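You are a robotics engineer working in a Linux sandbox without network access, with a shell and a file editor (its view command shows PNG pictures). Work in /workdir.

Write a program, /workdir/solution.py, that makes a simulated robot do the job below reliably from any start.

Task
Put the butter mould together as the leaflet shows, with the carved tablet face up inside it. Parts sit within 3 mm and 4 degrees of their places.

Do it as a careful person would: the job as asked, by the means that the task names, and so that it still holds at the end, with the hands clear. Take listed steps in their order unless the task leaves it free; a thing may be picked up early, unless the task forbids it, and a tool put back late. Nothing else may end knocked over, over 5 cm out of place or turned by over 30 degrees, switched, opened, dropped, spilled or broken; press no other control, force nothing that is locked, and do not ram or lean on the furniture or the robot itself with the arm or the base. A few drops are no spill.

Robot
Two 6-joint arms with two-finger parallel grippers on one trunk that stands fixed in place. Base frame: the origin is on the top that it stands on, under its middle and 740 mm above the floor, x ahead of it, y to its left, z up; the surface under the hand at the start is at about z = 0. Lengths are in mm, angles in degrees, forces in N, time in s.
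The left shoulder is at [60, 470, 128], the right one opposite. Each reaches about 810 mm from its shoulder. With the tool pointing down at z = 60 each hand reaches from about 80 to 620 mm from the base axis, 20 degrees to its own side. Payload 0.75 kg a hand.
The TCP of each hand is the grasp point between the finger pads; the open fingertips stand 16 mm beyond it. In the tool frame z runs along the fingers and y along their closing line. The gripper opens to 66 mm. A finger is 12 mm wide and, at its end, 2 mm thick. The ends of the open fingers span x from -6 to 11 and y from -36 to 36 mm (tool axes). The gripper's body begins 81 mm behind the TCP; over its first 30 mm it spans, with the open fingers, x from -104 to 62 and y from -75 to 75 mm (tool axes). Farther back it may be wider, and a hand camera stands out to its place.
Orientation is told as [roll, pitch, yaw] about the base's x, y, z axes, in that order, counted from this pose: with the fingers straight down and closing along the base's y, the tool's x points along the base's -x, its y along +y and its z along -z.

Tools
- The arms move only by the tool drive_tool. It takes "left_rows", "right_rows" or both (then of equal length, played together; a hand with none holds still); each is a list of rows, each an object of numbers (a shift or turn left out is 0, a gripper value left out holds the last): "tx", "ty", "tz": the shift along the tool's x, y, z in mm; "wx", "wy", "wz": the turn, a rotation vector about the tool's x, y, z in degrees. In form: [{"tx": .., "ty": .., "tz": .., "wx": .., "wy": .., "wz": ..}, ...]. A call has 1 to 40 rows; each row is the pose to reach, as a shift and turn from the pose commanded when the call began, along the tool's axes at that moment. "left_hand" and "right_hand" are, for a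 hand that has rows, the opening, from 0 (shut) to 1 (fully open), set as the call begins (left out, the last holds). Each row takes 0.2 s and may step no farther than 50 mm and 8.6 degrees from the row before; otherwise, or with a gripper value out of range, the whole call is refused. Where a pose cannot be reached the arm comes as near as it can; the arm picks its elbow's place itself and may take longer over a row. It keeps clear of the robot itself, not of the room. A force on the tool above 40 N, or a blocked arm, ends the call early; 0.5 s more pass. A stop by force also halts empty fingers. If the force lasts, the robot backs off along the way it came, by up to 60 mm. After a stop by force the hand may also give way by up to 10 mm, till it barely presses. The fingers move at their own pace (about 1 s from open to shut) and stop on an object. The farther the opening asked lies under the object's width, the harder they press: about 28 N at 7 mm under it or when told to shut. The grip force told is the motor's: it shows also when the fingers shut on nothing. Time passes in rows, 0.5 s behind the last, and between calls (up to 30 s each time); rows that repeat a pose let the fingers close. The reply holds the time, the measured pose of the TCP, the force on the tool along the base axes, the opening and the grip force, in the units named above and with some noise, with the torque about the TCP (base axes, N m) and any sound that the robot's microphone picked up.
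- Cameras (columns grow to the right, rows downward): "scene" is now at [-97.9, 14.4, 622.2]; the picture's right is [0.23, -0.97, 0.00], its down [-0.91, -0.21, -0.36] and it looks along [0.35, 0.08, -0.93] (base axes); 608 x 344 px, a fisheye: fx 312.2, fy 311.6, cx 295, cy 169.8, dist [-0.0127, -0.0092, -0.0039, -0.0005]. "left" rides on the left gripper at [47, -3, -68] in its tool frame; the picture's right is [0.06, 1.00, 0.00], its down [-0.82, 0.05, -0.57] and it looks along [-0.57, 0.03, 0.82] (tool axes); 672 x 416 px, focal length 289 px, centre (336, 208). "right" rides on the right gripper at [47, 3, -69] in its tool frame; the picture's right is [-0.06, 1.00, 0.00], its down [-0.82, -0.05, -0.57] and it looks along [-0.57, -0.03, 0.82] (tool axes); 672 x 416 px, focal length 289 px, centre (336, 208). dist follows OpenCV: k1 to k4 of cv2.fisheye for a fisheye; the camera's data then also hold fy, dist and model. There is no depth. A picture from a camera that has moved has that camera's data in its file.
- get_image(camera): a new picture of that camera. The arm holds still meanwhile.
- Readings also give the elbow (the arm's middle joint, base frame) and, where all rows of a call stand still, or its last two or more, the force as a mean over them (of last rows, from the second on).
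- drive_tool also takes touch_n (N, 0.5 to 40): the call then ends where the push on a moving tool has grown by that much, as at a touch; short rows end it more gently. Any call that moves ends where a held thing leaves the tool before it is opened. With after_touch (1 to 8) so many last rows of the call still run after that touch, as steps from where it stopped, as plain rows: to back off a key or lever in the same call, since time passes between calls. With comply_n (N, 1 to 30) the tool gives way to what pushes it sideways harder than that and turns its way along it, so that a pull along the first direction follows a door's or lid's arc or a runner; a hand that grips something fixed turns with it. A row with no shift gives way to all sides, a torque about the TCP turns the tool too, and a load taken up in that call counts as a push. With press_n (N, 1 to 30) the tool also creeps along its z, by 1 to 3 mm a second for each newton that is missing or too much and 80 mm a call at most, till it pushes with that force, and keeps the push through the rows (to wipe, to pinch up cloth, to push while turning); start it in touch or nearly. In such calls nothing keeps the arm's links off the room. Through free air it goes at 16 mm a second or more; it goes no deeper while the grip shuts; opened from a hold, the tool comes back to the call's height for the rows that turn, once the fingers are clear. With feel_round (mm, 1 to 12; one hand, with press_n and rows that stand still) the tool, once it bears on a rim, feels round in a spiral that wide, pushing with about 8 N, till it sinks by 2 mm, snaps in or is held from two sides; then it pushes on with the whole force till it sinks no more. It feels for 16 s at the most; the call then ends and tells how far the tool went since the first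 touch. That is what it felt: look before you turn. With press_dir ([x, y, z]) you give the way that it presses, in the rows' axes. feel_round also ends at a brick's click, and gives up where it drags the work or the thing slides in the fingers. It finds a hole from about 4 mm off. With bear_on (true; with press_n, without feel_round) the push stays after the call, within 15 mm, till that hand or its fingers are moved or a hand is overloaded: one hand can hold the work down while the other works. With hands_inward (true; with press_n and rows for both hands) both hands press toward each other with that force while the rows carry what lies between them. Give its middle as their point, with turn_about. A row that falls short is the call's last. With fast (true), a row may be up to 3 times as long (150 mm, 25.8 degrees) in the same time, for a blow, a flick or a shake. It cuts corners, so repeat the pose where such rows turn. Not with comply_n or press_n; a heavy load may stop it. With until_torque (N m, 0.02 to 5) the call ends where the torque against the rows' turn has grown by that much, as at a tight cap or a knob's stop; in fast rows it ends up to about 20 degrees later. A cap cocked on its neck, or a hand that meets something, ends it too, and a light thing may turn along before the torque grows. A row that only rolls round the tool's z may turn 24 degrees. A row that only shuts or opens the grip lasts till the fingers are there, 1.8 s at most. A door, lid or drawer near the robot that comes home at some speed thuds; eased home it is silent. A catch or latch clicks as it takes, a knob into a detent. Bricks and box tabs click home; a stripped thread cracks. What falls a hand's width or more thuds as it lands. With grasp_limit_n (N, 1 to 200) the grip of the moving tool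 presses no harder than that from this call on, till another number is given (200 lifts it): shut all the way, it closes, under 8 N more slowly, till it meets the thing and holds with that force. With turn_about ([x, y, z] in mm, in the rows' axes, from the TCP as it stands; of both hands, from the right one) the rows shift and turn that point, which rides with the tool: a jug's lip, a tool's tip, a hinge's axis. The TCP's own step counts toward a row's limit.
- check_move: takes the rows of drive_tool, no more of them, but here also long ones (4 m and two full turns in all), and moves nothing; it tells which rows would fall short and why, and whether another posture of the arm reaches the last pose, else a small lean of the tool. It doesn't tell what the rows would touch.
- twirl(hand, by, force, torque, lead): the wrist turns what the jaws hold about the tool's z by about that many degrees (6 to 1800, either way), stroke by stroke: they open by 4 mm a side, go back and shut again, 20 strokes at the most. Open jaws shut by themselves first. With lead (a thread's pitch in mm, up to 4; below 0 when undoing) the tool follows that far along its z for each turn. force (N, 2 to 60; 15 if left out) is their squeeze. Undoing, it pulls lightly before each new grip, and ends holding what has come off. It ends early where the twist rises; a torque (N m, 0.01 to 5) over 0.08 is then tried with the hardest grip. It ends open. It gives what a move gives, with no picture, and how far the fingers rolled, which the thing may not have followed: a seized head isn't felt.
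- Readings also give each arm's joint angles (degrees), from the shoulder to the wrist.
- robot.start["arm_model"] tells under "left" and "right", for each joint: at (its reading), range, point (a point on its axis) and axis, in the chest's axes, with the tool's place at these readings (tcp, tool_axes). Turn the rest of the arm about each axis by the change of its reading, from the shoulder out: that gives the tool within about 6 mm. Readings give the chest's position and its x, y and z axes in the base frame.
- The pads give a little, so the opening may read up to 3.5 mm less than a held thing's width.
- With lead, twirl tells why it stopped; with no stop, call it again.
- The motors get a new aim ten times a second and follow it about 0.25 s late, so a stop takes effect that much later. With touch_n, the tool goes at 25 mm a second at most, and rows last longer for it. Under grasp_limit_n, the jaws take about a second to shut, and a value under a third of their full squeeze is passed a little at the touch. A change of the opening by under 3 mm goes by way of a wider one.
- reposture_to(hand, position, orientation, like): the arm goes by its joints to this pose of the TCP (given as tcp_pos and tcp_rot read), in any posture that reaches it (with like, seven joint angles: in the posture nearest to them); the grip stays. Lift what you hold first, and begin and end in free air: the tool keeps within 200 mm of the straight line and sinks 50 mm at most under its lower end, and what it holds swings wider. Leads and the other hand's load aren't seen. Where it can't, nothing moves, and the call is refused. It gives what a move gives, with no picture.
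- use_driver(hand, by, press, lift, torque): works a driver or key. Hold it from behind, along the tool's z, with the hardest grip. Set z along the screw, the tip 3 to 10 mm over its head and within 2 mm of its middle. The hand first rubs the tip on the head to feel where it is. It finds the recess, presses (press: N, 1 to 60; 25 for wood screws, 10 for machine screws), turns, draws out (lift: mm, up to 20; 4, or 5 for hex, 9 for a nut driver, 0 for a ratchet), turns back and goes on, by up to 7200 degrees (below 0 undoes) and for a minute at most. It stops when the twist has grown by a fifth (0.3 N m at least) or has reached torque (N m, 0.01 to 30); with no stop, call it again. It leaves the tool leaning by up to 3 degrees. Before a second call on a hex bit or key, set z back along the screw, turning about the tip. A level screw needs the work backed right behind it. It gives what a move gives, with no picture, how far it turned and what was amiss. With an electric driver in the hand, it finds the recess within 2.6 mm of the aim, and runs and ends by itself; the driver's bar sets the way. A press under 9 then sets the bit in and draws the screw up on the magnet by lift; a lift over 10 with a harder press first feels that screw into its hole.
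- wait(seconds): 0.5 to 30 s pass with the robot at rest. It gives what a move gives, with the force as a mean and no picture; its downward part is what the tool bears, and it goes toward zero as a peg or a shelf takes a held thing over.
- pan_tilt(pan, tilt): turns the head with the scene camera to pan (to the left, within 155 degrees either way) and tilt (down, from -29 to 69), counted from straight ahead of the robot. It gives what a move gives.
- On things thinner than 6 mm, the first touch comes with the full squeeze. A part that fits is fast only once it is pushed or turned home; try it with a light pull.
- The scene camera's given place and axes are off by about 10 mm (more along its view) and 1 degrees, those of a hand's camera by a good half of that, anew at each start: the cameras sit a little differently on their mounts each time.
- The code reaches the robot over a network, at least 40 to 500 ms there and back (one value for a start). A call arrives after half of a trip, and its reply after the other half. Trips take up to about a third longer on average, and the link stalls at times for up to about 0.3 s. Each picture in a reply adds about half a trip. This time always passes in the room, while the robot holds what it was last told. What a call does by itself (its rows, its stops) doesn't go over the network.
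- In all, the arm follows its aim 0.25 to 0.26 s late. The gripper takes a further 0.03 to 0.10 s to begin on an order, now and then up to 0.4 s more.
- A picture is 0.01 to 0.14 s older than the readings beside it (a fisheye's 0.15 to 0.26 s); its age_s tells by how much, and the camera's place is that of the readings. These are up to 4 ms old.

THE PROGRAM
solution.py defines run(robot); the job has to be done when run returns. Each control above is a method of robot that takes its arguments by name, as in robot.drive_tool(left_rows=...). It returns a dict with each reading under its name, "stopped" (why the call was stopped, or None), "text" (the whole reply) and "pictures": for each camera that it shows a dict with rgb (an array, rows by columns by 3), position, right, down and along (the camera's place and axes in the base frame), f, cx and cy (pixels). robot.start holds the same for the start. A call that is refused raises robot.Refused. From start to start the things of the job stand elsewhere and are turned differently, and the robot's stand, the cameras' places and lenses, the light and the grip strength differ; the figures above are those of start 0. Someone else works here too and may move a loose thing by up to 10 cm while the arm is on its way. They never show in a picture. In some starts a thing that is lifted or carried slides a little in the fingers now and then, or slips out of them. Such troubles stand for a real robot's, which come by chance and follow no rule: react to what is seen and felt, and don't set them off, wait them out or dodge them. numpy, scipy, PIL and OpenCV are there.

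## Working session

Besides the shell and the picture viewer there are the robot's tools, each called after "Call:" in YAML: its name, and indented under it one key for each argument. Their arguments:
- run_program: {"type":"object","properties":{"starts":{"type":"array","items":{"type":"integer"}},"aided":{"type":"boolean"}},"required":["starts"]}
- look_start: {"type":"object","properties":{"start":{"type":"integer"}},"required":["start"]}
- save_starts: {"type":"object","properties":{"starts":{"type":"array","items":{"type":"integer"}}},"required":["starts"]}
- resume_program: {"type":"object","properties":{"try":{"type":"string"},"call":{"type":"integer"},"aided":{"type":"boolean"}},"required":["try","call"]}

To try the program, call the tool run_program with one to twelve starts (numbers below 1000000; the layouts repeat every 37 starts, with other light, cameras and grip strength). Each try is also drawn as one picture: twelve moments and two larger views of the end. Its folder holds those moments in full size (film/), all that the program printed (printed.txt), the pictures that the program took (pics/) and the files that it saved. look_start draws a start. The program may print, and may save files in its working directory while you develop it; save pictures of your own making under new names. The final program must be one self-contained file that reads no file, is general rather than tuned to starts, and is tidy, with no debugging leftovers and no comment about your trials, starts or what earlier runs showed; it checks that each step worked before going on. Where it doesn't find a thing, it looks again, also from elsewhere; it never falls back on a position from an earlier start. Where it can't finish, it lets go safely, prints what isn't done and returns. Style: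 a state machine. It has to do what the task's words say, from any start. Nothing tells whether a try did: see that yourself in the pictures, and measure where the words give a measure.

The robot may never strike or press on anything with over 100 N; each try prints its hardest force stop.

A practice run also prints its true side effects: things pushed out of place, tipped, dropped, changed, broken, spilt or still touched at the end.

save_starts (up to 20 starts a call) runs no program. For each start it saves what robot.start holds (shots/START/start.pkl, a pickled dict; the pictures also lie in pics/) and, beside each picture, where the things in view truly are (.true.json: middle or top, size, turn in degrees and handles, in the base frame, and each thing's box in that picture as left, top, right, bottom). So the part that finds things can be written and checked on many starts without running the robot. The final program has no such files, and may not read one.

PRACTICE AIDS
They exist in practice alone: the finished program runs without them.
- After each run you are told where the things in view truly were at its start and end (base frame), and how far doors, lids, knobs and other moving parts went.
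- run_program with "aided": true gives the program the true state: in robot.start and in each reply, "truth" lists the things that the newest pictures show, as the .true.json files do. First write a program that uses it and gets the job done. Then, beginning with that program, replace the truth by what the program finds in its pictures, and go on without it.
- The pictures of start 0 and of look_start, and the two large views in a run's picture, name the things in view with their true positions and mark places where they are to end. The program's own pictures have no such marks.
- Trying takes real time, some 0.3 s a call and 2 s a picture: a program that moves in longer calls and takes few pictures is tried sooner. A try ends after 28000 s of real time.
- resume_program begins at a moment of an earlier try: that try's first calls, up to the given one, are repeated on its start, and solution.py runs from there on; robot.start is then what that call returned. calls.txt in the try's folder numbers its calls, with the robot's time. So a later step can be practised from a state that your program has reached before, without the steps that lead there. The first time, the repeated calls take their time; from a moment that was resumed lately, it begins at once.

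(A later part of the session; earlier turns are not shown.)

```bash
cd /workdir; cat dev/src/4_arm.py; cat dev/hook.py
```

```text
# ---------------------------------------------------------------- arms

class Trouble(Exception):
    """A step didn't go as it should."""


class Missing(Trouble):
    """A thing isn't where it was believed to be."""


ROW_KEYS = ('tx', 'ty', 'tz', 'wx', 'wy', 'wz')
FULL_OPENING = 66.
TIP = np.array([2.8, 0, 16])
FINGER_LINE = np.array([[18., 23.6, -34.6], [7.7, 2.1, 16], [7.7, 0, 16], [-2.1, 0, 16], [-21.9, 5.4, -40]])
HAND_BOXES = [[[-108, -36, -165], [62, 36, -81]], [[-36, -75, -115], [36, 75, -81]],
              [[-50, -50, -230], [50, 50, -115]], [[25, -25, -100], [75, 25, -58]]]
FINGER_BOXES = np.array([[[-4, 0, 8], [9, 5, 16]], [[-9, 0, -6], [12, 11, 8]], [[-20, 0, -34], [18, 24, -6]],
                         [[-25, 0, -81], [22, 45, -34]]])
SLACK = (.8, .8, .8, .25, .25, .25)
LONGEST_REACH, SHORTEST_REACH, FOLDED_ELBOW = 590., 135., 141.
FRICTION = np.array([.2, .7, .5, .35, .45, .3])
IDLE_JOINTS = np.array([1, 0, 0, 1, 0, 1])
SHAKE = (1.8, 1.8, -1.6, -1.6, 1.4, 1.4, -1.2, -1.2, 1., 1., -.8, -.8, 0)
CLEARANCE = 22.
DETOURS = ((-70, 0), (0, 90), (0, -90), (70, 0), (-140, 0), (0, 190), (0, -190))
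SEEN = .55


def hand_boxes(opening):
    finger = FINGER_BOXES + [0, opening / 2, 0]
    return np.r_[HAND_BOXES, finger, np.sort(finger * [1, -1, 1], 1)]


def wrist_of(pose):
    return pose[..., :3, 3] - HAND * pose[..., :3, 2]


def distance(a, b):
    """How far a hand moves between two poses, with a degree counted as a mm and a half."""
    step = six(inv(a) @ b)
    return norm(step[:3]) + 1.5 * norm(step[3:])


def short_steps(start, end):
    """Tool poses on the way between two sets of joint angles, no farther apart than a row may step."""
    a, b = forward(start)[0], forward(end)[0]
    step = six(inv(a) @ b)
    if norm(step[:3]) < 48 and norm(step[3:]) < 8.4 and abs(end - start).max() < 30:
        return [b]
    return short_steps(start, (start + end) / 2) + short_steps((start + end) / 2, end)


class Arm:
    """An arm with its gripper and camera. Poses given to it are true poses of the tool."""

    def __init__(self, robot, belief, scene, side):
        self.robot, self.scene, self.side = robot, scene, side
        self.outward = 1 if side == 'left' else -1
        self.shoulder = motion(60, 470 * self.outward, 128)
        self.linkage = Linkage(belief, self.shoulder)
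        self.tool = Frame(belief, Frame(belief, self.linkage, np.eye(4), (.7, .3, .7, .2, .3, .2)), np.eye(4), SLACK)
        self.read(robot.start)
        picture = robot.start['pictures'][side]
        mount = inv(self.reading) @ camera_pose(picture)
        self.camera = Camera(belief, self.tool, mount, (3.5, 3, 6.5, .35, .35, .35), picture)
        self.held, self.held_width = None, 0.
        self.partner, self.calibrated = None, False
        self.bias, self.trend, self.leeways = np.zeros(6), np.zeros(6), {}
        self.looked_from, self.picture = self.reading, Picture(picture['rgb'])
        self.anchor()

    def anchor(self):
        """Make the measured pose the commanded one."""
        self.command, self.aim = self.reading, self.linkage.joints
        self.read(self.robot.reposture_to(hand=self.side, **self.posture))

    def bend(self):
        """Draw a stretched arm in by its joints: rows can't tell which way its elbow has to go."""
        if self.stretch(self.reading) > LONGEST_REACH:
            goal = self.within_reach(self.reading)
            like = np.insert(inverse(inv(self.shoulder) @ goal), 2, 0)
            order = dict(self.posture, position=goal[:3, 3].tolist(), like=like.tolist())
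            self.read(self.robot.reposture_to(hand=self.side, **order))
            self.anchor()

    def read(self, reply):
        roll, pitch, yaw = reply[self.side + '_tcp_rot']
        self.reading = motion(*reply[self.side + '_tcp_pos'], rz=yaw) @ motion(ry=pitch) @ motion(rx=roll) @ DOWN
        self.linkage.joints = inverse(inv(self.shoulder) @ self.reading)
        self.opening = reply[self.side + '_gripper_width']
        self.posture = {'position': list(reply[self.side + '_tcp_pos']), 'orientation': [roll, pitch, yaw],
                        'like': list(reply[self.side + '_joint angles'])}

    def pose(self):
        return self.tool.pose()

    def joints_for(self, pose):
        """The joint readings at which the tool truly has this pose."""
        beyond = self.tool.parent.value @ self.tool.value
        joints = inverse(inv(self.linkage.root.pose()) @ pose @ inv(beyond)) - self.linkage.errors.value
        return wrap(joints)

    def stretch(self, poses):
        return norm(wrist_of(poses) - self.shoulder[:3, 3], axis=-1)

    def reaches(self, pose):
        joints = self.joints_for(pose)
        return self.stretch(pose) < LONGEST_REACH + 4 and (joints == np.clip(joints, *JOINT_RANGE)).all() \
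            and self.leeway(pose) > 0

    def leeway(self, pose):
        """How much nearer to the arm's foot than at this pose the robot would let the hand go, up to 12 mm."""
        joints = self.joints_for(pose)
        key = joints.round(1).tobytes()
        if joints[2] > FOLDED_ELBOW and pose[2, 3] < 150 and key not in self.leeways:
            toward = (self.shoulder - pose)[:2, 3] / norm((self.shoulder - pose)[:2, 3])
            way = list(np.linspace(self.linkage.joints, self.joints_for(motion(*toward * -60, 150) @ pose), 7)[1:])
            way += [self.joints_for(motion(*toward * nearer) @ pose) for nearer in (0, 4, 8, 12)]
            rows = self.rows([self.shoulder @ forward(joints + self.lead(joints, 0))[0] for joints in way])
            short = self.robot.check_move(**rows)['text'].partition('(')[0].replace(',', ' ').split()
            self.leeways[key] = 12 - 4 * sum(str(len(way) - back) in short for back in range(4))
        return self.leeways.get(key, 12)

    def within_reach(self, pose):
        """The pose, shifted toward or away from the shoulder and with the wrist eased if it is out of reach."""
        wrist = wrist_of(pose) - self.shoulder[:3, 3]
        radius = norm(wrist[:2])
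        farthest = np.sqrt(max(LONGEST_REACH ** 2 - wrist[2] ** 2, SHORTEST_REACH ** 2))
        pose = motion(*wrist[:2] * (np.clip(radius, SHORTEST_REACH, farthest) / radius - 1)) @ pose
        joints = self.joints_for(pose)
        excess = joints[4] - JOINT_RANGE[1, 4] + 1
        if excess > 0:
            joints = joints + self.linkage.errors.value
            beyond = self.tool.parent.value @ self.tool.value
            pose = self.linkage.root.pose() @ forward(joints - excess * np.eye(6)[4])[0] @ beyond
        return pose

    # ---- paths

    def chart(self, pose):
        """Place, lean and turn of a tool pose; the turn counts as the wrist has to make it."""
        axis = np.cross([0, 0, -1.], pose[:3, 2])
        lean = axis / (norm(axis) + 1e-12) * np.degrees(np.arctan2(norm(axis), -pose[2, 2]))
        turn = heading((inv(motion(0, 0, 0, *lean)) @ pose @ DOWN)[:, 0])
        joints = self.joints_for(pose)
        near = joints[0] - joints[5] - self.linkage.errors.value[5]
        return np.r_[pose[:3, 3], lean[:2], near + wrap(turn - near)]

    def line(self, corners, pace, turn_pace=7.):
        """Poses along straight legs between corners of the chart."""
        poses = []
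        for a, b in zip(corners, corners[1:]):
            turn = norm(b[3:5] - a[3:5]) + abs(b[5] - a[5])
            count = int(np.ceil(max(norm(b[:3] - a[:3]) / pace, turn / turn_pace)))
            for u in np.linspace(a, b, count + 1)[1:]:
                poses.append(self.within_reach(motion(*u[:5]) @ motion(rz=u[5]) @ DOWN))
        return poses

    def through(self, poses, pace, turn_pace):
        """Poses along straight legs between poses that lie close together."""
        corners = np.array([self.chart(pose) for pose in poses])
        corners[:, 5] = corners[0, 5] + wrap(corners[:, 5] - corners[0, 5])
        return self.line(corners, pace, turn_pace) or poses[-1:]

    def clearance(self, poses, opening):
        """How far the hand and what it holds keep from things and from the other hand, at each pose."""
        other = placed_boxes(self.partner.pose(), hand_boxes(self.partner.opening))
        poses, obstacles = np.asarray(poses), join_boxes([self.scene.obstacles(without=self.held), other])
        gap = gaps(poses, hand_boxes(opening), obstacles)
        if self.held is not None:
            gap = np.minimum(gap, gaps(poses @ self.held.value, self.held.shape.hulls, obstacles))
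        return gap

    def route(self, goal, pace, margin):
        """The lowest way to the goal that keeps clear of things: up, across, maybe round, and down."""
        ends = self.pose(), goal
        overlap = np.clip(self.clearance(ends, self.opening), -30, 0)[:, None]
        start, end = map(self.chart, ends)
        middle, best = (start + end) / 2, (-np.inf, None)
        detours = [np.r_[middle[:2] + shift, 0, middle[3:5], turn]
                   for shift in DETOURS for turn in (middle[5], start[5], end[5])]
        options = [(rise, None) for rise in range(0, 200, 20)]
        options += [(rise, via) for via in detours for rise in range(0, 200, 40)]
        for rise, via in sorted(options, key=lambda option: option[0] + 70 * (option[1] is not None)):
            corners = [np.r_[u[:2], max(start[2], end[2]) + rise, u[3:]] for u in (start, via, end) if u is not None]
            poses = self.line([start] + corners + [end], pace) or [goal]
            aside = np.array([[norm(pose[:2, 3] - other[:2, 3]) + 90 * norm(pose[:3, 0] - other[:3, 0])
                               for pose in poses] for other in ends])
            spare = self.clearance(poses, self.opening) - np.minimum(margin, (aside + overlap).min(0))
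            spare = np.where(aside.min(0) > 4, spare, 0).min()
            if spare > best[0] and all(self.reaches(pose) for pose in poses[2::2]):
                best = spare, poses
                if spare >= 0:
                    break
        if best[0] < -margin * .6:
            raise Trouble('there is no clear way for the %s arm' % self.side)
        return best[1]

    # ---- driving

    def rows(self, poses):
        steps = (six(inv(self.command) @ pose).tolist() for pose in poses)
        return {self.side + '_rows': [dict(zip(ROW_KEYS, step)) for step in steps]}

    def play(self, commands, opening=None, push=None):
        """Drive through commanded joint angles, in as few calls as the rows' limits allow."""
        poses, last = [], inverse(inv(self.shoulder) @ self.command)
        for joints in commands:
            poses += [self.shoulder @ pose for pose in short_steps(last, joints)]
            last = joints
        while poses:
            batch = list(itertools.takewhile(lambda pose: norm(six(inv(self.command) @ pose)[3:]) < 165, poses[:40]))
            order = self.rows(batch)
            if opening is not None:
                order[self.side + '_hand'] = float(np.clip(opening / FULL_OPENING, 0, 1))
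            if push is not None:
                order.update(press_n=push, press_dir=list(map(float, -self.command[2, :3])))
            reply = self.robot.drive_tool(**order)
            self.read(reply)
            self.command, poses = batch[-1], poses[len(batch):]
            short = push is None and ('out of reach' in reply['text'] or distance(self.command, self.reading) > 80)
            if reply['stopped'] or short:
                self.anchor()
            if self.held is not None and opening is None and self.opening < self.held_width - 5:
                part, self.held = self.held, None
                self.scene.lose(part, stray=True)
                raise Trouble('the %s slipped from the fingers' % part.kind)
            if reply['stopped'] or short:
                raise Trouble(reply['stopped'] or 'the %s arm did not follow' % self.side)

    def lead(self, joints, trend):
        """What a command must add to joint angles for sag, and for friction along the trend."""
        load = norm(forward(joints)[0][:2, 3]) / 330
        return self.bias + trend * FRICTION * [1, load, 1, 1, 1, 1] - [0, .9 * load, .35, 0, 0, 0]

    def follow(self, poses, shake=False, opening=None, push=None):
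        """Drive through poses; a fading shake frees the joints that friction would hold off their aim."""
        targets = [self.joints_for(pose) for pose in poses]
        if shake:
            targets += targets[-1:] * (len(SHAKE) - len(targets))
        commands, last = [], self.linkage.joints
        for i, joints in enumerate(targets):
            joints[5] = np.clip(last[5] + wrap(joints[5] - last[5]), *JOINT_RANGE[:, 5])
            self.trend = np.where(abs(joints - last) > .04, np.sign(joints - last), self.trend)
            left = len(targets) - i
            if shake and left <= len(SHAKE):
                self.trend = np.where(IDLE_JOINTS, SHAKE[-left], self.trend)
            commands.append(joints + self.lead(joints, self.trend))
            last = joints
        self.aim = targets[-1]
        self.play(commands + commands[-1:], opening, push)

    def press(self, poses, push):
        """Drive through poses while the tool sinks as far as this push takes it."""
        try:
            self.follow(poses, push=push)
        finally:
            self.anchor()

    def slide(self, goal, pace, shake=False):
        """Go straight to a pose near by."""
        self.follow(self.through([self.pose(), goal], pace, pace / 2), shake)

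    def settle(self, goal, pace=4.):
        """Go straight to a pose in free air, and learn how far the joints lag there."""
        self.slide(goal, pace, shake=True)
        self.bias = np.clip(self.bias + .6 * np.clip(self.aim - self.linkage.joints, -1, 1), -1, 1)

    def travel(self, goal, margin=CLEARANCE, opening=None):
        self.follow(self.route(goal, 42. if self.held is None else 28., margin), opening=opening)

    def rise(self, height, pace=6.):
        """Go straight up, and on if the arm sags."""
        goal = raised(self.pose(), height)
        self.slide(goal, pace)
        short = goal[2, 3] - self.pose()[2, 3]
        if short > max(2, height / 4):
            self.slide(raised(goal, short), pace)

    def sinks_to(self, goal):
        """Whether the tool gets as low as its goal; if friction holds it up, it is led on by what is missing."""
        short = self.pose()[2, 3] - goal[2, 3]
        if 2 < short < 7:
            self.slide(raised(goal, -short), 1.5)
        return self.pose()[2, 3] - goal[2, 3] < 3

    def withdraw(self, length):
        """Go back along the fingers."""
        self.slide(self.pose() @ motion(z=-length), 5.)

    def set_fingers(self, opening):
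        joints = inverse(inv(self.shoulder) @ self.command)
        self.play([joints] * 2, opening)
        for _ in range(4):
            before = self.opening
            self.play([joints], opening)
            if abs(self.opening - before) < .6:
                break

    def take(self, part, grasp, width):
        """Shut the fingers on a part and hang it on the tool; they centre it and turn it square."""
        error = six(inv(self.pose()) @ part.pose() @ grasp)
        self.set_fingers(0)
        if not width - 5 < self.opening < width + 3:
            raise Trouble('the fingers did not close on the %s' % part.kind)
        free = part.kind == 'rammer'
        self.held, self.held_width = part, self.opening
        part.attach(self.tool, motion(*error * [1, 0, 1, free, 1, free]) @ inv(grasp),
                    (1.5, .4, 1.5, 2.5 if free else .6, 1.5, 2.5 if free else .5), grasp @ motion(z=7))

    def rest_pose(self, swing=25):
        """A pose on the arm's own side, out of the head camera's way."""
        return self.shoulder @ motion(*apply(motion(rz=self.outward * swing), [260, 0, 125])) @ DOWN

    def park(self, swing=25):
        if distance(self.pose(), self.rest_pose(swing)) > 70:
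            self.travel(self.rest_pose(swing))

    # ---- seeing

    def finger_lines(self):
        return [apply(self.pose(), (FINGER_LINE + [0, self.opening / 2, 0]) * [1, s, 1]) for s in BOTH]

    def finger_samples(self):
        points, directions = [], []
        for sign, line in zip(BOTH, self.finger_lines()):
            for a, b, count in ((line[0], line[1], 30), (line[2], line[3], 8), (line[3], line[4], 30)):
                points.append(np.linspace(a, b, count + 4)[3:-1])
                directions.append(np.tile(-sign * (b - a) / norm(b - a), (count, 1)))
        points = np.concatenate(points)
        return edge_samples(self.camera, np.zeros(len(points), int), points, np.concatenate(directions), FINGER)

    def snap(self):
        return self.robot.get_image(camera=self.side)['pictures'][self.side]['rgb']

    def calibrate(self):
        """Learn where the camera sits on the hand from the fingers' outline at two openings."""
        before = self.camera.belief.snapshot()
        for opening in (FULL_OPENING, 16):
            self.set_fingers(opening)
            if fit(self.camera, Picture(self.snap()), [self.tool], self.finger_samples)[self.tool].share < .65:
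                self.camera.belief.restore(before)
                return
        self.calibrated = True

    def finger_mask(self, size):
        mask = np.zeros(size, np.uint8)
        for sign, line in zip(BOTH, self.finger_lines()):
            pixels = self.camera.project(line)
            sideways = self.camera.project(line[:1] + sign * 300 * self.pose()[:3, 1])
            downward = pixels[4] + 5 * (pixels[4] - pixels[3])
            outline = np.r_[sideways, pixels, [downward, [sideways[0, 0], downward[1]]]]
            cv2.fillPoly(mask, [np.rint(outline).astype(np.int32)], 1)
        return cv2.dilate(mask, np.ones((9, 9))) > 0

    def would_see(self, pose, thing):
        """How many edge points of a thing and of what it carries the camera would show from a pose."""
        joints, self.linkage.joints = self.linkage.joints, self.joints_for(pose)
        blank = Picture(self.picture.rgb, self.finger_mask(self.picture.mask.shape))
        group = [body for body in self.scene.known() if body.rides_on(thing)]
        count = len(body_samples(self.camera, blank, self.scene.known(), group, 3.5).owner)
        self.linkage.joints = joints
        return count

    def look(self, *needed):
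        """Fit all that the hand camera shows; the needed things have to be where they are expected."""
        self.tool.fade(.95 * np.exp(-distance(self.looked_from, self.reading) / 250), SLACK)
        self.looked_from = self.reading
        rgb = self.snap()
        self.picture = Picture(rgb, self.finger_mask(rgb.shape[:2]))
        before = self.camera.belief.snapshot()
        sights = observe(self.camera, self.picture, self.scene.known(), needed)
        for thing in needed:
            sight = pooled(sights, thing)
            if sight.share < SEEN or sight.count < 25:
                self.camera.belief.restore(before)
                raise Missing('the %s is not where it was seen' % thing.kind)
        for side in self.scene.all('side'):
            if side in sights and sights[side].share > SEEN and abs(side.grooves) < 3 and not side.fallen():
                self.find_grooves(side)
        return sights

    def scan(self, poses):
        """Look from each of some poses that lie close together; gives the camera's poses with the pictures."""
        self.travel(poses[0], margin=45, opening=FULL_OPENING)
        views = []
        for pose in poses:
            self.slide(pose, 7.)
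            self.look()
            views.append((self.camera.pose(), self.picture))
        return views

    def find_grooves(self, side):
        """Weigh on which face a side has its grooves, by their dark mouths in its top edge."""
        eye = self.camera.pose()[:3, 3]
        for x in (-GROOVE_X, GROOVE_X):
            points = apply(side.pose(), [(x + dx, y, SIDE_HEIGHT + .1) for y in (4.5, -4.5, -.5) for dx in (-3, 0, 3)])
            pixels = self.camera.project(points)
            if norm(points[0] - eye) < 260 and self.picture.shows(pixels).all() \
                    and (first_hits(self.scene.known(), eye, points) > 1).all():
                ahead, behind, middle = sample(self.picture.light, pixels.reshape(3, 3, 2)).mean(1)
                side.grooves += np.clip(4 * (abs(ahead - middle) - abs(behind - middle)) / middle, -1, 1)
        if side.grooves < 0:
            side.grooves = -side.grooves
            side.attach(side.parent, side.value @ HALF_TURN, (.7, .7, .2, 1, .1, .5))


# ======== DEV HOOKS (not part of the final program)
exec(open('/workdir/dev/dbg.py').read())
import os,traceback
cv2.setNumThreads(1)
DEV=dict(n=0,job=None,clock=0,truth=None,log=open('dev.txt','w'),rec=[],t0=time.time())
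os.makedirs('ov',exist_ok=True);os.makedirs('st',exist_ok=True)
def dlog(*a): print(f"[{DEV['clock']:5.0f}]",*a,file=DEV['log'],flush=True)
class Spy:
    def __init__(s,robot): s._r=robot;s.start=robot.start;s.Refused=robot.Refused;s.calls=0
    def __getattr__(s,name):
        def call(**kw):
            s.calls+=1;r=getattr(s._r,name)(**kw)
            DEV['clock']=r.get('clock',DEV['clock']);DEV['call']=s.calls
            if r.get('truth'):DEV['truth']=r['truth']
            if r.get('stopped'):dlog('STOPPED',r['stopped'])
            if 'out of reach' in r.get('text',''):dlog('SHORT',name,[l for l in r['text'].split('\n') if 'out of reach' in l]);print(f"{DEV['clock']:.0f}s SHORT",DEV.get('state'))
            if name=='check_move':DEV['checks']=DEV.get('checks',0)+1;dlog('    n CHECK_MOVE',r['text'][:90])
            for w in('sound','heard','thud','click'):
                if w in r.get('text',''):dlog('TEXT',[l for l in r['text'].split('\n') if w in l]);break
            if name=='get_image':DEV['rgb']=r['pictures'][kw['camera']]['rgb']
            return r
        return call
def _logged(f,head):
  def g(camera,picture,bodies,*rest,**kw):
    if head and (camera.fisheye is None and DEV.get('inobs') or kw.get('least')==0): return f(camera,picture,bodies,*rest,**kw)
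    needed=() if head else rest[0]
    t=time.process_time();n=DEV['n']=DEV['n']+1;rgb=DEV['rgb']
    B=camera.belief;before={b:inv(camera.pose())@b.pose() for b in bodies}
    if DEV.get('keep',True):
        pdump((camera,bodies,needed,kw,np.packbits(picture.mask)),f'ov/{n:03d}.pkl');cv2.imwrite(f'ov/{n:03d}.png',rgb[...,::-1])
    DEV['inobs']=not head;s=f(camera,picture,bodies,*rest,**kw);DEV['inobs']=False
    txt=' '.join(f"{'*'*(b in needed)}{b.kind[:4] if ' ' not in b.kind else b.kind[0]+'h'}:{v.count}/{v.share:.2f}" for b,v in s.items() if v.count)
    mv=[six(inv(before[b])@inv(camera.pose())@b.pose()).round(1) for b in needed]
    dlog(f'  {"HEAD" if head else "pic"} {n} call {DEV["call"]} ({time.process_time()-t:.1f}s)',txt,*mv)
    cv2.imwrite(f'ov/{n:03d}.jpg',draw(camera,picture,bodies,rgb,text=f"{n} {DEV.get('state')} "+txt)[...,::-1],[1,92])
    return s
  return g
observe=_logged(observe,False);match=_logged(match,True)
_read=Arm.read
def read(self,reply):
    _read(self,reply);self.force=np.array(reply[self.side+'_ft_force'])
Arm.read=read
_play=Arm.play
def play(self,commands,opening=None,push=None):
    q0=self.linkage.joints
    try:_play(self,commands,opening,push)
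    finally:
        DEV['rec'].append(dict(side=self.side,state=DEV.get('state'),q0=q0,cmd=np.array(commands),aim=self.aim,q=self.linkage.joints,trend=self.trend.copy(),bias=self.bias.copy(),force=self.force,held=self.held and self.held.kind,width=self.opening,clock=DEV['clock']))
        j=DEV['job']
        if DEV.get('state') in('aim','enter','seat','lift_out') and self.held: dlog(f'    n{len(commands)} P{push} miss',j.miss().round(1),'F',self.force.round(),'dq',(self.aim-self.linkage.joints).round(2),'w',self.opening)
Arm.play=play
def _wrap(name):
    f=getattr(Job,name)
    def g(self,*a):
        DEV['state']=name;p=self.plan
        if name!='recover':pdump(self,f'st/{DEV["call"]}_{name}.pkl')
        dlog(name.upper(),f'call {DEV["call"]}',*([p.arm.side,p.part.kind,'w',p.arm.opening] if p and name not in('choose','survey','search','finish') else []),*([repr(a[1])] if name=='recover' else []))
        if name=='recover':print(f"{DEV['clock']:.0f}s",a[0].name,p and p.part.kind,str(a[1])[:70])
        if name=='lift_out':print(f"{DEV['clock']:.0f}s",'lift out',p.part.kind)
        r=f(self,*a);p=self.plan
        if name in('choose','inspect') and p: dlog(f'  plan {p.arm.side} {p.part.kind} cost {p.cost:.1f} grasp',six(p.grasp@DOWN).round(),'at',p.part.pose()[:3,3].round(),'seat',six(p.seat).round())
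        if name=='seat': dlog('  RESULT',p.part.kind,r.name,'looks',DEV['touch'],'true',tmiss(self),self.miss().round(1),'hand',six(p.part.value@p.grasp).round(1))
        if name=='aim': DEV['touch']=0;dlog('  AIMED',p.part.kind,self.corner,tmiss(self))
        if name=='carry' and p: dlog('  in hand',six(p.part.value@p.grasp).round(1),'errors',p.arm.linkage.errors.value.round(1))
        if name=='prepare': dlog('  mounts',*[a.camera.value[:3,3].round(1) for a in self.arms])
        return r
    setattr(Job,name,g)
for _n in [s.name.lower() for s in State if hasattr(Job,s.name.lower())]+['recover']:_wrap(_n)
def tmiss(job):
    part=job.plan.part;tr=DEV['truth'] or []
    b=[t for t in tr if t['name']=='butter mould base'];c=[t for t in tr if NAMES[t['name']]==part.kind]
    if not b or not c:return None
    t=min(c,key=lambda t:norm(np.subtract(t['centre'],part.pose()[:3,3])))
    T=truth_pose(b[0]);T=T if T[:3,0]@job.scene.base.pose()[:3,0]>0 else T@HALF_TURN
    h=dict(tablet=9,side=32,end=28,clamp=23,rammer=32,base=0)[part.kind];F=T@job.plan.seat
    tr=apply(inv(F),t['centre'])-[0,0,h];be=apply(inv(job.scene.base.pose()@job.plan.seat)@part.pose(),[0,0,h])-[0,0,h]
    return f"{tr.round(1)} tilt {t['tilt']} err {(be-tr).round(1)}"
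_view=Job.view
def view(self,enough):
    _view(self,enough);p=self.plan
    if DEV['state']=='check' and p.parent is not None: dlog('  SEATED',p.part.kind,six(inv(p.seat)@p.part.value).round(1),'true',tmiss(self),'others',np.round([distance(s,o.value) for o,s in self.placed.items()],1))
Job.view=view
_touch=Job.look_in_touch
def touch(self):
    _touch(self);DEV['touch']=DEV.get('touch',0)+1;dlog('   touch',self.miss().round(1),self.heights().round(1),'true',tmiss(self))
Job.look_in_touch=touch
def run(robot):
    DEV['start_clock']=robot.start['clock']
    try:
        if 'RESUME' in globals():
            RESUME=globals()['RESUME']
            if isinstance(RESUME,dict):RESUME=RESUME[min(RESUME,key=lambda t:abs(t-robot.start['clock']))]
            spy=Spy(robot);f=RESUME.split('/')[-1][:-4].split('_',1);spy.calls=DEV['call']=int(f[0])
            job=DEV['job']=pload('/workdir/runs/'+RESUME,spy)
            if 'experiment' in globals(): experiment(job)
            else: job.run(State[f[1].upper()])
        else: job=DEV['job']=Job(Spy(robot));job.run()
    except Exception: dlog(traceback.format_exc());print(traceback.format_exc()[-600:])
    pickle.dump(DEV['rec'],open('rec.pkl','wb'));print(f"checks {DEV.get('checks',0)} cpu {time.process_time():.0f} real {time.time()-DEV['t0']:.0f}")

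_place=Scene.place
def place(self,camera,picture,thing,poses,least):
    DEV['merits']=[];r=_place(self,camera,picture,thing,poses,least)
    if camera.fisheye is None:
        c=apply(thing.pose(),thing.shape.bounds.mean(0));tr=[t for t in DEV['truth'] or [] if NAMES[t['name']]==thing.kind]
        t=min(tr,key=lambda t:norm(c-t['centre'])) if tr else None
        dlog('  PLACE',thing.kind,r,'merits',np.round(DEV['merits'],2),'centre',c.round(),'up',thing.pose()[2,:3].round(2),thing.lie,'true',t and (t['centre'],t['tilt']))
    return r
_pooled=pooled
def pooled(s,t):
    r=_pooled(s,t);DEV.setdefault('merits',[]).append(r.share);return r
_locate=Relief.locate
def locate(self,box,obstacles):
    t=time.process_time();T=_locate(self,box,obstacles);dlog('  LOCATE',len(self.points),None if T is None else (apply(T,box.mean(0)).round(),T[2,:3].round(2)),f'{time.process_time()-t:.1f}s')
    c=DEV['rgb']//2;px=np.clip(self.camera.project(self.points).astype(int),0,[671,415])
    if len(px):c[px[:,1],px[:,0]]=cv2.applyColorMap(np.clip((self.points[:,2:]+10)*2.5,0,255).astype(np.uint8),cv2.COLORMAP_TURBO)[:,0,::-1]
    if T is not None:
        q=self.camera.project(apply(T,corners_of(box))).astype(int)
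        for i,j in itertools.combinations(range(8),2):
            if i^j in(1,2,4):cv2.line(c,tuple(map(int,q[i])),tuple(map(int,q[j])),(255,255,255),1)
    cv2.imwrite(f'ov/{DEV["n"]:03d}_relief.jpg',c[...,::-1]);return T
Relief.locate=locate
Scene.place=place
_take=Arm.take
def take(self,part,grasp,width):
    e=six(inv(part.pose()@grasp)@self.pose()).round(1)
    try:_take(self,part,grasp,width)
    finally:dlog('  TAKE',self.side,part.kind,'miss',e,'w',self.opening,'F',self.force.round())
Arm.take=take
```

```bash
cd /workdir; cat dev/src/6_job.py | head -420
```

```text
# ---------------------------------------------------------------- the job

class State(Enum):
    PREPARE = auto()
    SURVEY = auto()
    SEARCH = auto()
    CHOOSE = auto()
    INSPECT = auto()
    DRAG = auto()
    PUSH = auto()
    GRASP = auto()
    OFFER = auto()
    TAKE_OVER = auto()
    CARRY = auto()
    SET_DOWN = auto()
    AIM = auto()
    ENTER = auto()
    SEAT = auto()
    LIFT_OUT = auto()
    RELEASE = auto()
    CHECK = auto()
    RETREAT = auto()
    PUT_DOWN = auto()
    FINISH = auto()
    DONE = auto()


PATIENCE = 16
BASE_MOVES = 3
SHIFTS = 5
ENTRY_TRIES = 4
AWKWARD = 6
# Places to look at a part from: the turn round it, and the shift and height from its grasp.
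VIEWS = ((0, 45, 110), (0, 20, 85), (0, 70, 95), (180, 45, 100),
         (0, -10, 120), (180, 10, 120), (90, 45, 110), (-90, 45, 110))
# How often the hand cameras look for a lost thing, and where if nothing else hints at a place.
LOOKS = 10
SPOTS = [np.array((x, y)) for x in (330., 130.) for y in (0, 260, -260)]
# Where a half hidden board may lie from the pose that its surface suggests.
BESIDE = np.array([motion(x=11), motion(x=-11), motion(z=11), motion(z=-11)])


class Job:
    """The state machine. Each state is a method that returns the next state."""

    def __init__(self, robot):
        self.robot, self.belief = robot, Belief()
        self.scene = Scene(robot, self.belief)
        self.arms = [Arm(robot, self.belief, self.scene, side) for side in ('left', 'right')]
        self.arms[0].partner, self.arms[1].partner = self.arms[::-1]
        self.placed = {}
        self.plan, self.corner, self.entries = None, None, 0
        self.handed_over, self.pushed, self.shifts = set(), Counter(), []
        self.tries, self.reason = Counter(), 'too many tries'

    def run(self, state=State.PREPARE):
        while state is not State.DONE:
            try:
                state = getattr(self, state.name.lower())()
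            except (Trouble, self.robot.Refused) as trouble:
                state = self.recover(state, trouble)

    def patient(self):
        """Count a try at the present step, and tell whether another is worth making."""
        self.tries[len(self.placed)] += 1
        return self.tries[len(self.placed)] < PATIENCE

    def left_to_do(self):
        """The kinds of part that aren't in place yet, in the leaflet's order."""
        return list((Counter(ORDER) - Counter(part.kind for part in self.placed)).elements())

    def recover(self, state, trouble):
        """Note what a trouble tells about the things, and choose how to go on."""
        self.reason = str(trouble)
        print('Held up in state %s: %s.' % (state.name, self.reason))
        part, holding = self.plan and self.plan.part, any(arm.held is not None for arm in self.arms)
        if isinstance(trouble, Missing) and state is State.INSPECT:
            self.tries['missing', part] += 1
            stray = part is not self.scene.base and (part in self.scene.strays or self.tries['missing', part] > 2)
            if stray or part.parent is None:
                self.scene.lose(part, stray)
        if state is State.CHOOSE and not holding:
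            for stray in self.scene.strays:
                self.scene.lose(stray)
                self.tries['looks', stray] += 1
        if not self.patient():
            return State.FINISH if state is State.PUT_DOWN else State.PUT_DOWN
        if not all(arm.calibrated for arm in self.arms):
            return State.PREPARE
        if state is State.CHOOSE and holding:
            return State.PUT_DOWN
        if state in (State.ENTER, State.SEAT) and self.plan.arm.held is not None and self.deep():
            return State.RELEASE
        idle = self.plan is None or state in (State.SEARCH, State.CHOOSE, State.RETREAT)
        return State.SURVEY if idle else State.RETREAT

    def retreat(self):
        """Take the working hand up and out of whatever it is in."""
        arm = self.plan.arm
        if arm.held is None:
            arm.set_fingers(max(arm.opening, grip_of(self.plan.part).opening))
        arm.rise(45)
        self.straighten()
        return State.SURVEY

    def put_down(self):
        """Lower what a hand holds till it touches, on a free place if there is one, however it hangs in the fingers."""
        for arm in self.arms:
            if arm.held is not None:
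                with suppress(Trouble, self.robot.Refused):
                    self.plan = self.plan_table([arm], [arm.held])
                    arm.travel(self.tool_for(2 * ABOVE))
                for _ in range(4):
                    arm.press([arm.pose()] * 25, 3)
                part, arm.held = arm.held, None
                self.scene.lose(part, stray=True)
                arm.set_fingers(grip_of(part).opening)
                arm.rise(60)
        return State.SURVEY if self.patient() else State.FINISH

    def finish(self):
        for arm in self.arms:
            with suppress(Trouble, self.robot.Refused):
                arm.park()
        if self.left_to_do():
            print('Not in place: %s (%s).' % (', '.join(self.left_to_do()), self.reason))
        else:
            print('The butter mould is together.')
        return State.DONE

    # ---- finding things and planning

    def prepare(self):
        """Take both hands out of the head camera's way, and learn how their cameras sit."""
        self.scene.survey()
        for arm, swing in itertools.product(self.arms, (25, -10, 60)):
            if not arm.calibrated:
                arm.bend()
                arm.travel(arm.rest_pose(swing), margin=60)
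                arm.calibrate()
        if not all(arm.calibrated for arm in self.arms):
            raise Trouble('the fingers were not seen')
        return State.SURVEY

    def survey(self):
        """Find all things with the head camera; what doesn't show may be hidden by an arm."""
        for swing in (25, 100, -10):
            for arm in self.arms:
                arm.park(swing)
            self.scene.survey()
            if self.scene.lost <= self.scene.strays:
                break
        return State.SEARCH if self.scene.missed() else State.CHOOSE

    def search(self):
        """Look for lost things with the hand cameras; strays first, as they may hide others from the head."""
        for thing in sorted(self.scene.things, key=lambda thing: thing not in self.scene.strays):
            if thing in self.scene.lost and self.scene.missed():
                self.look_for(thing)
                for arm in self.arms:
                    arm.park()
                if self.scene.lost - self.scene.strays:
                    self.scene.survey()
        if self.scene.missed():
            self.tries[len(self.placed)] += 3
            raise Trouble('not found: ' + ', '.join(self.scene.missed()))
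        return State.CHOOSE

    def look_for(self, thing):
        """Look where a thing was last, where the head camera saw wood, and elsewhere; each time from another side."""
        last, box = thing.pose()[:2, 3], self.scene.outline(thing)[0]
        spots = [last, *self.scene.spots, last, *SPOTS]
        twins = [other for other in self.scene.known() if other.kind == thing.kind and other not in self.placed]
        for _ in range(LOOKS):
            spot = spots.pop(0) if spots else last
            options = lookouts(self.scene, [arm for arm in self.arms if arm.held is None], spot)
            if not options:
                continue
            arm, poses = options[self.tries['looks', thing] % len(options)]
            arm.partner.park()
            relief = Relief(arm.camera, arm.scan(poses))
            # A like part that has come to lean in its rack mustn't be taken for the lost one.
            berths = [placed_boxes(twin.pose(), twin.shape.hulls + [[0, -12, 0], [0, 12, 0]]) for twin in twins]
            pose = relief.locate(box, join_boxes([self.scene.obstacles(), *berths]))
            if pose is not None and norm(apply(pose, box.mean(0))[:2] - spot) > 60:
                spots.insert(0, apply(pose, box.mean(0))[:2])
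            elif pose is not None and (self.identify(arm, thing, [pose], .7)
                                       or self.identify(arm, thing, pose @ BESIDE, .8)):
                return
            else:
                self.tries['looks', thing] += 1

    def identify(self, arm, thing, poses, least):
        """Decide by the arm's last picture which way round a thing lies that is about at one of these poses."""
        poses = [turned for pose in poses for turned in self.scene.alike(thing, pose)]
        if not self.scene.place(arm.camera, arm.picture, thing, poses, least):
            return False
        self.scene.unsettle()
        arm.look(thing)
        base = self.scene.base
        within = inv(base.pose()) @ thing.pose()
        if any(distance(seat, within) < 15 for seat in self.free_seats(thing.kind)):
            thing.attach(base, within, (1.5, 1, 1.5, 2, 2, 1))
        return True

    def choose(self):
        """Plan the next step of the leaflet. Of two like parts a stray comes last, unless it lies on the mould."""
        if not self.left_to_do():
            return State.FINISH
        if not self.patient():
            return State.PUT_DOWN
        base, kind = self.scene.base, self.left_to_do()[0]
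        for arm in self.arms:
            if arm.held is not None:
                return self.go_on(arm, kind)
        parts = [part for part in self.scene.all(kind) if part not in self.placed]
        mould = placed_boxes(base.pose(), [block(216, 124, 0, RIM)])
        parts = [part for part in parts if gaps([part.pose()], part.shape.hulls, mould)[0] < 5] or parts
        tidy = [part for part in parts if part not in self.scene.strays]
        with suppress(Trouble):
            if tidy:
                self.plan = self.plan_base() or self.plan_part(self.arms, tidy)
                return State.INSPECT
        part = min(parts, key=lambda part: part in tidy)
        self.plan, _ = self.plan_rescue(self.arms, part)
        self.scene.strays.add(part)
        return State.INSPECT

    def go_on(self, arm, kind):
        """Plan anew for the part that a hand still holds."""
        part = arm.held
        part.jog()
        arm.look(part)
        if part.fallen():
            self.plan, _ = self.plan_rescue([arm], part)
            return State.OFFER
        seats = self.free_seats(kind) if part.kind == kind and part not in self.scene.strays else []
        self.plan = best_plan(self.scene, [arm], [part], self.scene.base, seats) or self.plan_table([arm], [part])
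        return State.CARRY

    def plan_base(self):
        """How to bring the empty base to where the arms can work on it; None if it stays."""
        base = self.scene.base
        if self.tries['base'] < BASE_MOVES and not any(thing.parent is base for thing in self.scene.things):
            for site in base_sites(self.scene, self.arms)[:150]:
                if distance(site, base.pose()) < 1:
                    break
                plan = best_plan(self.scene, self.arms, [base], None, either_way('base', site))
                if plan is not None:
                    return plan
        return None

    def plan_part(self, arms, parts):
        """How to fit one of the parts, or first to set it down where that is easier."""
        base = self.scene.base
        plan = best_plan(self.scene, arms, parts, base, self.free_seats(parts[0].kind))
        if plan is None:
            return self.plan_table(arms, parts)
        if plan.cost > AWKWARD and plan.part not in self.handed_over and plan.part.parent is not base:
            with suppress(Trouble):
                return min(plan, self.plan_table(arms, [plan.part]), key=lambda plan: plan.cost)
        return plan

    def plan_table(self, arms, parts):
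        """How to set one of the parts down where it can be taken on easily."""
        plans = []
        for part in parts:
            for rank, place in enumerate(shared_places(self.scene, self.arms, part)[:100]):
                plan = best_plan(self.scene, arms, [part], None, [place])
                if plan is not None:
                    plans.append(plan._replace(cost=plan.cost + self.onward_cost(part, place) + rank / 20))
                if plans and min(plan.cost for plan in plans) < rank / 10 + AWKWARD:
                    break
        if not plans:
            raise Trouble('no arm can bring the %s on' % parts[0].kind)
        return min(plans, key=lambda plan: plan.cost)

    def plan_rescue(self, arms, part):
        """How to lift a stray part, or first to shift it to where there is room for that; and which it is."""
        lift, tried = None, [plan for plan in self.shifts if plan.part is part]
        with suppress(Trouble):
            if part.fallen():
                lift = best_offer(self.scene, arms, part)
            else:
                lift = (self.plan_part if part.stands() else self.plan_table)(arms, [part])
        cramped = lift is None
        if lift is not None and part.lie in FLAT:
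            _, room = straddle(self.scene, lift.arm, part, lift.grasp)
            cramped = lift.cost > AWKWARD + 3 * len(tried) or room < 5 - 4 * len(tried)
        if cramped and part.parent is None and len(tried) < SHIFTS:
            shift, behind = best_shift(self.scene, arms, part, tried)
            if shift is not None:
                return shift, State.PUSH if behind else State.DRAG
        if lift is None:
            raise Trouble('there is no way to lift the %s' % part.kind)
        return lift, State.GRASP

    def onward_cost(self, part, place):
        """What it would cost to fit a part from a place on the table."""
        now, part.parent, part.value = (part.parent, part.value), None, place
        plan = best_plan(self.scene, self.arms, [part], self.scene.base, self.free_seats(part.kind))
        part.parent, part.value = now
        return 2 * HAND_OVER if plan is None else plan.cost

    def free_seats(self, kind):
        taken = [seat for part, seat in self.placed.items() if part.kind == kind]
        return [turned for seat in SEATS.get(kind, ()) for turned in either_way(kind, seat)
                if all(norm(seat[:3, 3] - other[:3, 3]) > 20 for other in taken)]

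    def view(self, enough):
        """Look at the part from above, and from elsewhere until it is seen and that is enough."""
        _, arm, part, grasp, _, _ = self.plan
        looks = 0
        for turn, shift, height in VIEWS:
            pose = part.footprint() @ motion(rz=turn) @ part.rest() @ grasp @ motion(x=shift)
            pose = arm.within_reach(raised(pose, height))
            if looks < 3 and arm.reaches(pose) and arm.clearance([pose], FULL_OPENING)[0] > 10:
                looks += 1
                arm.travel(pose, margin=35, opening=FULL_OPENING)
                with suppress(Missing):
                    arm.look(part, *[self.scene.base] * (part.parent is self.scene.base))
                    if enough() or looks == 3:
                        return
        raise Missing('the %s is not where it was seen' % part.kind)

    def inspect(self):
        """Look at the part closely, and choose the grasp anew with what that shows."""
        _, arm, part, _, _, _ = self.plan
        if part in self.scene.strays:
            self.view(lambda: True)
            if not self.identify(arm, part, [part.pose()], SEEN):
                raise Trouble('it is not clear how the %s lies' % part.kind)
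            self.plan, state = self.plan_rescue([arm], part)
            if state is not State.GRASP or part.fallen():
                return state
        self.view(lambda: part.kind != 'side' or part.grooves > .8)
        _, _, _, _, parent, seat = self.plan
        seats = either_way(part.kind, seat) if parent is None else self.free_seats(part.kind)
        if part.parent is parent is not None:
            seats = [min(seats, key=lambda place: distance(place, part.value))]
        plan = best_plan(self.scene, [arm], [part], parent, seats)
        if plan is None:
            raise Trouble('there is no way to grasp the %s' % part.kind)
        self.plan = plan
        return State.GRASP

    # ---- moving a part

    def hover(self, arm, part, grasp, grip, up):
        """Bring the open fingers before their grasp, from the side that is up in the part's frame."""
        def before(length):
            return part.pose() @ motion(*np.multiply(up, grip.depth + length)) @ grasp

        arm.travel(before(30), opening=grip.opening)
        for _ in range(3):
            arm.settle(before(10))
            arm.look(part)
            miss = six(inv(before(10)) @ arm.pose())
            if norm(miss[:2]) < 3 and norm(miss[3:]) < 1.5:
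                break

    def drag(self):
        """Set the fingertips on a part that can't be grasped, and draw it into the open."""
        arm = self.plan.arm
        way = self.begin_shift(3)
        arm.press([arm.pose()] * 15, 5)
        arm.press(arm.through([arm.pose(), way @ arm.pose()], 3.5, 1), 5)
        arm.rise(50)
        return State.SURVEY

    def push(self):
        """Set the fingertips behind a part that can't be grasped, and push it into the open."""
        arm = self.plan.arm
        way = self.begin_shift(0)
        arm.slide(way @ arm.pose(), 5.)
        arm.slide(arm.pose() @ motion(*-8 * way[:3, 3] @ arm.pose()[:3, :3] / norm(way[:3, 3])), 4.)
        arm.rise(50)
        return State.SURVEY

    def begin_shift(self, height):
        """Lower the fingertips to a height over their place at the part; gives the way that they have to go."""
        _, arm, part, grasp, _, seat = self.plan
        self.shifts.append(self.plan)
        start, way = part.pose() @ grasp, seat @ inv(part.pose())
        depth = max(0, apply(part.pose(), corners_of(part.shape.bounds))[:, 2].max() - apply(start, TIP)[2])
        self.hover(arm, part, grasp, grip_of(part)._replace(opening=DRAG_OPENING, depth=depth), part.pose()[2, :3])
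        arm.slide(raised(part.pose() @ grasp, height), 2.)
        part.value = motion(*.8 * way[:3, 3]) @ part.pose()
        self.scene.lose(part, stray=True)
        return motion(*way[:3, 3])

    def grasp(self):
        _, arm, part, grasp, parent, _ = self.plan
        grip = grip_of(part)
        self.hover(arm, part, grasp, grip, part.rest()[2, :3])
        if part.lie in FLAT:
            way, _ = straddle(self.scene, arm, part, grasp)
            arm.settle(way[0], 2.)
            arm.follow(arm.through(way, 1., 1.))
        else:
            way = [part.pose() @ grasp]
            arm.slide(way[0], 4., shake=True)
        if not arm.sinks_to(way[-1]):
            raise Trouble('the fingers did not get round the %s' % part.kind)
        stuck = part.parent is parent is not None and self.deep() and self.pushed[part] < 2
        # An end is all but square: only where it stands free is it plain which way round it is.
        if part.kind != 'end' or part.stands():
            self.scene.strays.discard(part)
        arm.take(part, grasp, grip.width)
        self.entries = 0
        if stuck:
            self.pushed[part] += 1
            return State.SEAT
        # A board that leans in a slot jams there, and would lift its rack.
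        lean = np.degrees(np.arctan2(*part.pose()[2, 1:3]))
        if part.kind in ('side', 'end') and not part.fallen() and 4 < abs(lean) < 25:
            arm.slide(part.pose() @ motion(rx=-lean) @ inv(part.value), 2.)
        arm.rise(8 if part.kind == 'base' else 25)
```

```bash
cd /workdir; cat dev/src/6_job.py | tail -n +421
```

```text
        return State.OFFER if part.fallen() else State.CARRY

    def offer(self):
        """Hold a fallen board up aslant."""
        _, arm, part, _, _, seat = self.plan
        part.swivel(2, 1)
        arm.look(part)
        arm.travel(seat @ inv(part.value))
        part.swivel(1, .5)
        arm.look(part)
        return State.TAKE_OVER

    def take_over(self):
        """Take the offered board by its top edge with the other hand, to stand it on the table."""
        _, giver, part, _, _, _ = self.plan
        arm, grip = giver.partner, GRIPS[part.kind]
        grasp = take_over_grasp(arm, part, part.pose(), inv(part.value))
        if grasp is None:
            raise Trouble('the other hand cannot take the %s' % part.kind)
        try:
            arm.travel(part.pose() @ motion(z=90) @ grasp @ motion(x=20), opening=grip.opening)
            arm.look(part)
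            self.hover(arm, part, grasp, grip, (0, 0, 1))
            arm.slide(part.pose() @ grasp, 4., shake=True)
            arm.take(part, grasp, grip.width)
        except Trouble:
            arm.set_fingers(grip.opening)
            arm.withdraw(60)
            arm.park()
            raise
        opening, giver.held, part.lie = grip_of(part).opening, None, UPRIGHT
        giver.set_fingers(opening)
        giver.withdraw(60)
        giver.park()
        part.swivel(2, 1)
        arm.look(part)
        self.plan = self.plan_table([arm], [part])
        return State.CARRY

    def target(self, level=0):
        """Where the part has to go, in the light of how the sides stand at a level over their feet."""
        _, _, part, _, parent, seat = self.plan
        if parent is None:
            return seat
        sides = [side for side in self.placed if side.kind == 'side']
        if part.kind == 'side' or len(sides) < 2:
            return parent.pose() @ seat
        right, left = sorted((apply(side.value, [seat[0, 3] * np.sign(side.value[0, 0]), 0, level]) for side in sides),
                             key=lambda mark: mark[1])
        between = planar(*(left + right)[:2] / 2, heading(left - right) - 90)
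        return parent.pose() @ between @ motion(x=-seat[0, 3]) @ seat

    def tool_for(self, height):
        return raised(self.target(), height) @ inv(self.plan.part.value)

    def tool_leaning(self, corner, place):
        return self.target(SIDE_HEIGHT) @ leaning(self.plan.part.kind, corner, *place) @ inv(self.plan.part.value)

    def miss(self):
        """How the part stands from its target, in the target's axes."""
        return six(inv(self.target()) @ self.plan.part.pose())

    def heights(self):
        return corner_heights(self.plan.part.kind, motion(*self.miss()))

    def deep(self):
        """Whether the part is so far inside its seat that it may be let go, and shouldn't be pulled out."""
        kind, miss = self.plan.part.kind, self.miss()
        beside_grooves = kind == 'end' and miss[2] > 6 and abs(miss[1]) > 2.3
        return self.heights().max() < .6 * ENTRIES[kind].rim and norm(miss[:2]) < 8 and not beside_grooves

    def carry(self):
        _, arm, part, _, parent, seat = self.plan
        part.swivel(2, .5)
        if parent is None:
            height, margin = (8, 14) if part.kind == 'base' else (ABOVE, CLEARANCE)
            arm.travel(self.tool_for(height), margin)
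            arm.look(part)
            return State.SET_DOWN
        entry = ENTRIES[part.kind]
        for view in self.views_past(arm, parent) if part.kind == 'rammer' else [self.tool_for(entry.top + 32)]:
            arm.travel(arm.within_reach(view))
            arm.look(part, parent)

        def awkwardness(corner):
            unseen = apply(part.value, np.multiply(entry.corner, [*corner, 1]))[0] < 0
            return unseen + strain(arm.stretch(self.tool_leaning(corner, entry.approach[0])))

        corners = sorted(leading_corners(seat), key=awkwardness)
        corners = [corner for corner in corners if awkwardness(corner) < awkwardness(corners[0]) + 10]
        self.corner = corners[self.entries % len(corners)]
        return State.AIM

    def views_past(self, arm, base):
        """Poses to the left and right of the mould from which it shows best past the held part."""
        views = []
        for sign in BOTH:
            poses = [raised(self.tool_for(0) @ motion(x, sign * y), 60) for x in (-15, 15, 45) for y in (70, 100, 130)]
            room = arm.clearance(poses, arm.opening)
            poses = [pose for pose, gap in zip(poses, room) if gap > 15 and arm.reaches(pose)]
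            views += sorted(poses, key=lambda pose: arm.would_see(pose, base))[-1:]
        return sorted(views, key=lambda pose: distance(arm.pose(), pose))

    def set_down(self):
        self.push_home(4)
        if self.miss()[2] > 6:
            raise Trouble('the %s does not come down on the table' % self.plan.part.kind)
        return State.RELEASE

    def aim(self):
        """Hold the part leaning over its seat, corrected by pictures."""
        _, arm, part, _, parent, _ = self.plan
        corner, place = self.corner, ENTRIES[part.kind].approach[0]
        if norm(self.miss()[:2]) > 10:
            above = arm.within_reach(raised(self.tool_leaning(corner, place), 15))
            if norm(self.miss()[:2]) > 50:
                arm.travel(above, margin=12)
            else:
                arm.slide(above, 10)
        for last in (False, False, False, True):
            arm.settle(self.tool_leaning(corner, place), 2.)
            part.swivel(.3, .1)
            arm.look(part, parent)
            miss = six(inv(self.tool_leaning(corner, place) @ part.value) @ part.pose())
            if last or norm(miss[:2]) < 1.2 and norm(miss[3:]) < 1 and miss[2] > -3:
                break
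            arm.rise(6)
        return State.ENTER

    def enter(self):
        """Bring the leading corner into the opening, slide it to the walls and level the part."""
        _, arm, part, _, _, _ = self.plan
        entry, corner = ENTRIES[part.kind], self.corner
        self.entries += 1
        way = [self.tool_leaning(corner, place) for place in entry.approach[1:] + entry.sweep]
        down = len(entry.approach) - 1
        arm.follow(arm.through([arm.pose()] + way[:down], 1.5, 1))
        if entry.sweep:
            sweep = arm.through(way[down - 1:], .7, 1.2)
            arm.press(sweep[:1] * 6 + sweep + sweep[-1:] * 4, 2.2)
        self.look_in_touch()
        return State.SEAT

    def seat(self):
        """Push the part home. One that is still on the rim gets a light wiggle only."""
        kind = self.plan.part.kind
        entry = ENTRIES[kind]
        for again in range(3):
            if self.heights().max() < entry.rim - 2:
                self.push_home(3.5 + again, np.multiply(entry.wiggle, again > 0))
            elif again == 0 and any(entry.wiggle):
                self.push_home(2.2, entry.wiggle)
            else:
                break
            self.look_in_touch()
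            if sits(kind, motion(*self.miss()), 1.4):
                return State.RELEASE
        return State.RELEASE if self.deep() else State.LIFT_OUT

    def push_home(self, push, wiggle=(0, 0)):
        """Hold the part square over its place and push it down till it sinks no more."""
        _, arm, part, _, parent, seat = self.plan
        outward = 0 if parent is None else -inward(seat) * ENTRIES[part.kind].outward
        shifts = np.array([(-1, 0), (1, 0), (0, 0), (0, -1), (0, 1), (0, 0)]) * wiggle
        for _ in range(5):
            height = self.miss()[2]
            way = [self.target() @ motion(x, y + outward, height) @ inv(part.value) for x, y in shifts]
            poses = arm.through([arm.pose()] + way, 1, 1)
            arm.press(poses + poses[-1:] * int(np.clip(height / 2.5, 4, 20)), push)
            shifts = shifts[-1:]
            if height - self.miss()[2] < 1.5 or self.miss()[2] < 0:
                break

    def lean_of(self, part):
        """How far a part that is in place can lean: only a side does, and little under a clamp."""
        if part.kind != 'side':
            return 0
        return 2.5 if any(other.kind == 'clamp' for other in self.placed) else 8

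    def look_in_touch(self):
        """Look at a part that touches the mould, and so may have turned in the fingers and moved it."""
        _, arm, part, _, parent, _ = self.plan
        part.swivel(3, .4)
        parent.loosen((1.5, 1.5, 0, 0, 0, .7))
        for other in self.placed:
            other.loosen((.3, .3, .1, .3 + self.lean_of(other) / 3.5, .1, .2))
        arm.look(part, parent)
        if self.heights().min() < -3:
            # Nothing sinks below its seat, so the fit is wrong; the highest corner is all that counts.
            level = raised(self.target(), max(0, self.heights().max()))
            part.attach(arm.tool, inv(arm.pose()) @ level, (2, 1, 2, 1, 3, 1))

    def straighten(self):
        """Parts that are in place rest on their seats once nothing touches them, but may stay leaning."""
        for part, seat in self.placed.items():
            limits = np.array([1, 1, 0, self.lean_of(part), 0, 1])
            rest = np.clip(six(inv(seat) @ part.value), -limits, limits)
            part.attach(part.parent, seat @ motion(*rest), (.5, .5, .2, .5 + limits[3] / 8, .1, .3))

    def lift_out(self):
        """Take the part off the rim for another try; after several, set it down to grasp it anew."""
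        _, arm, part, _, parent, _ = self.plan
        arm.rise(max(8, ENTRIES[part.kind].top + 12 - self.heights().min()), 3.)
        parent.loosen((1.5, 1.5, 0, 0, 0, .7))
        self.straighten()
        if self.entries >= ENTRY_TRIES:
            self.plan = self.plan_table([arm], [part])
        return State.CARRY

    def release(self):
        _, arm, part, _, parent, seat = self.plan
        pose = part.pose()
        arm.held = None
        if parent is None:
            part.attach(None, planar(*pose[:2, 3], heading(pose[:, 0])), (2, 2, .2, .1, .1, 1.5))
            self.tries['base'] += part.kind == 'base'
            self.handed_over.add(part)
        else:
            half = six(inv(parent.pose() @ seat) @ pose) / 2
            part.attach(parent, seat @ motion(*half), np.hypot(half, (1, 1, 1.5, 1.5, 1, .6)))
            parent.loosen((1, 1, 0, 0, 0, .5))
            self.straighten()
        arm.set_fingers(GRIPS[part.kind].opening)
        arm.rise(GRIPS[part.kind].depth + 25)
        return State.CHECK

    def check(self):
        """See that the part stays where it was put, and that those it doesn't lock still sit right."""
        _, _, part, _, parent, seat = self.plan
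        if parent is None:
            self.view(lambda: True)
            return State.SURVEY
        seats = {**self.placed, part: seat}
        loose = [other for other in seats if other.kind == part.kind or (other.kind, part.kind) == ('side', 'end')]

        def amiss():
            return [other for other in loose if not sits(other.kind, inv(seats[other]) @ other.value)]

        self.view(lambda: not amiss())
        wrong = [part] if part in amiss() else amiss()
        self.placed = {other: place for other, place in seats.items() if other not in wrong}
        self.straighten()
        if wrong:
            raise Trouble('the %s does not sit right' % wrong[0].kind)
        return State.SURVEY


def run(robot):
    Job(robot).run()
```

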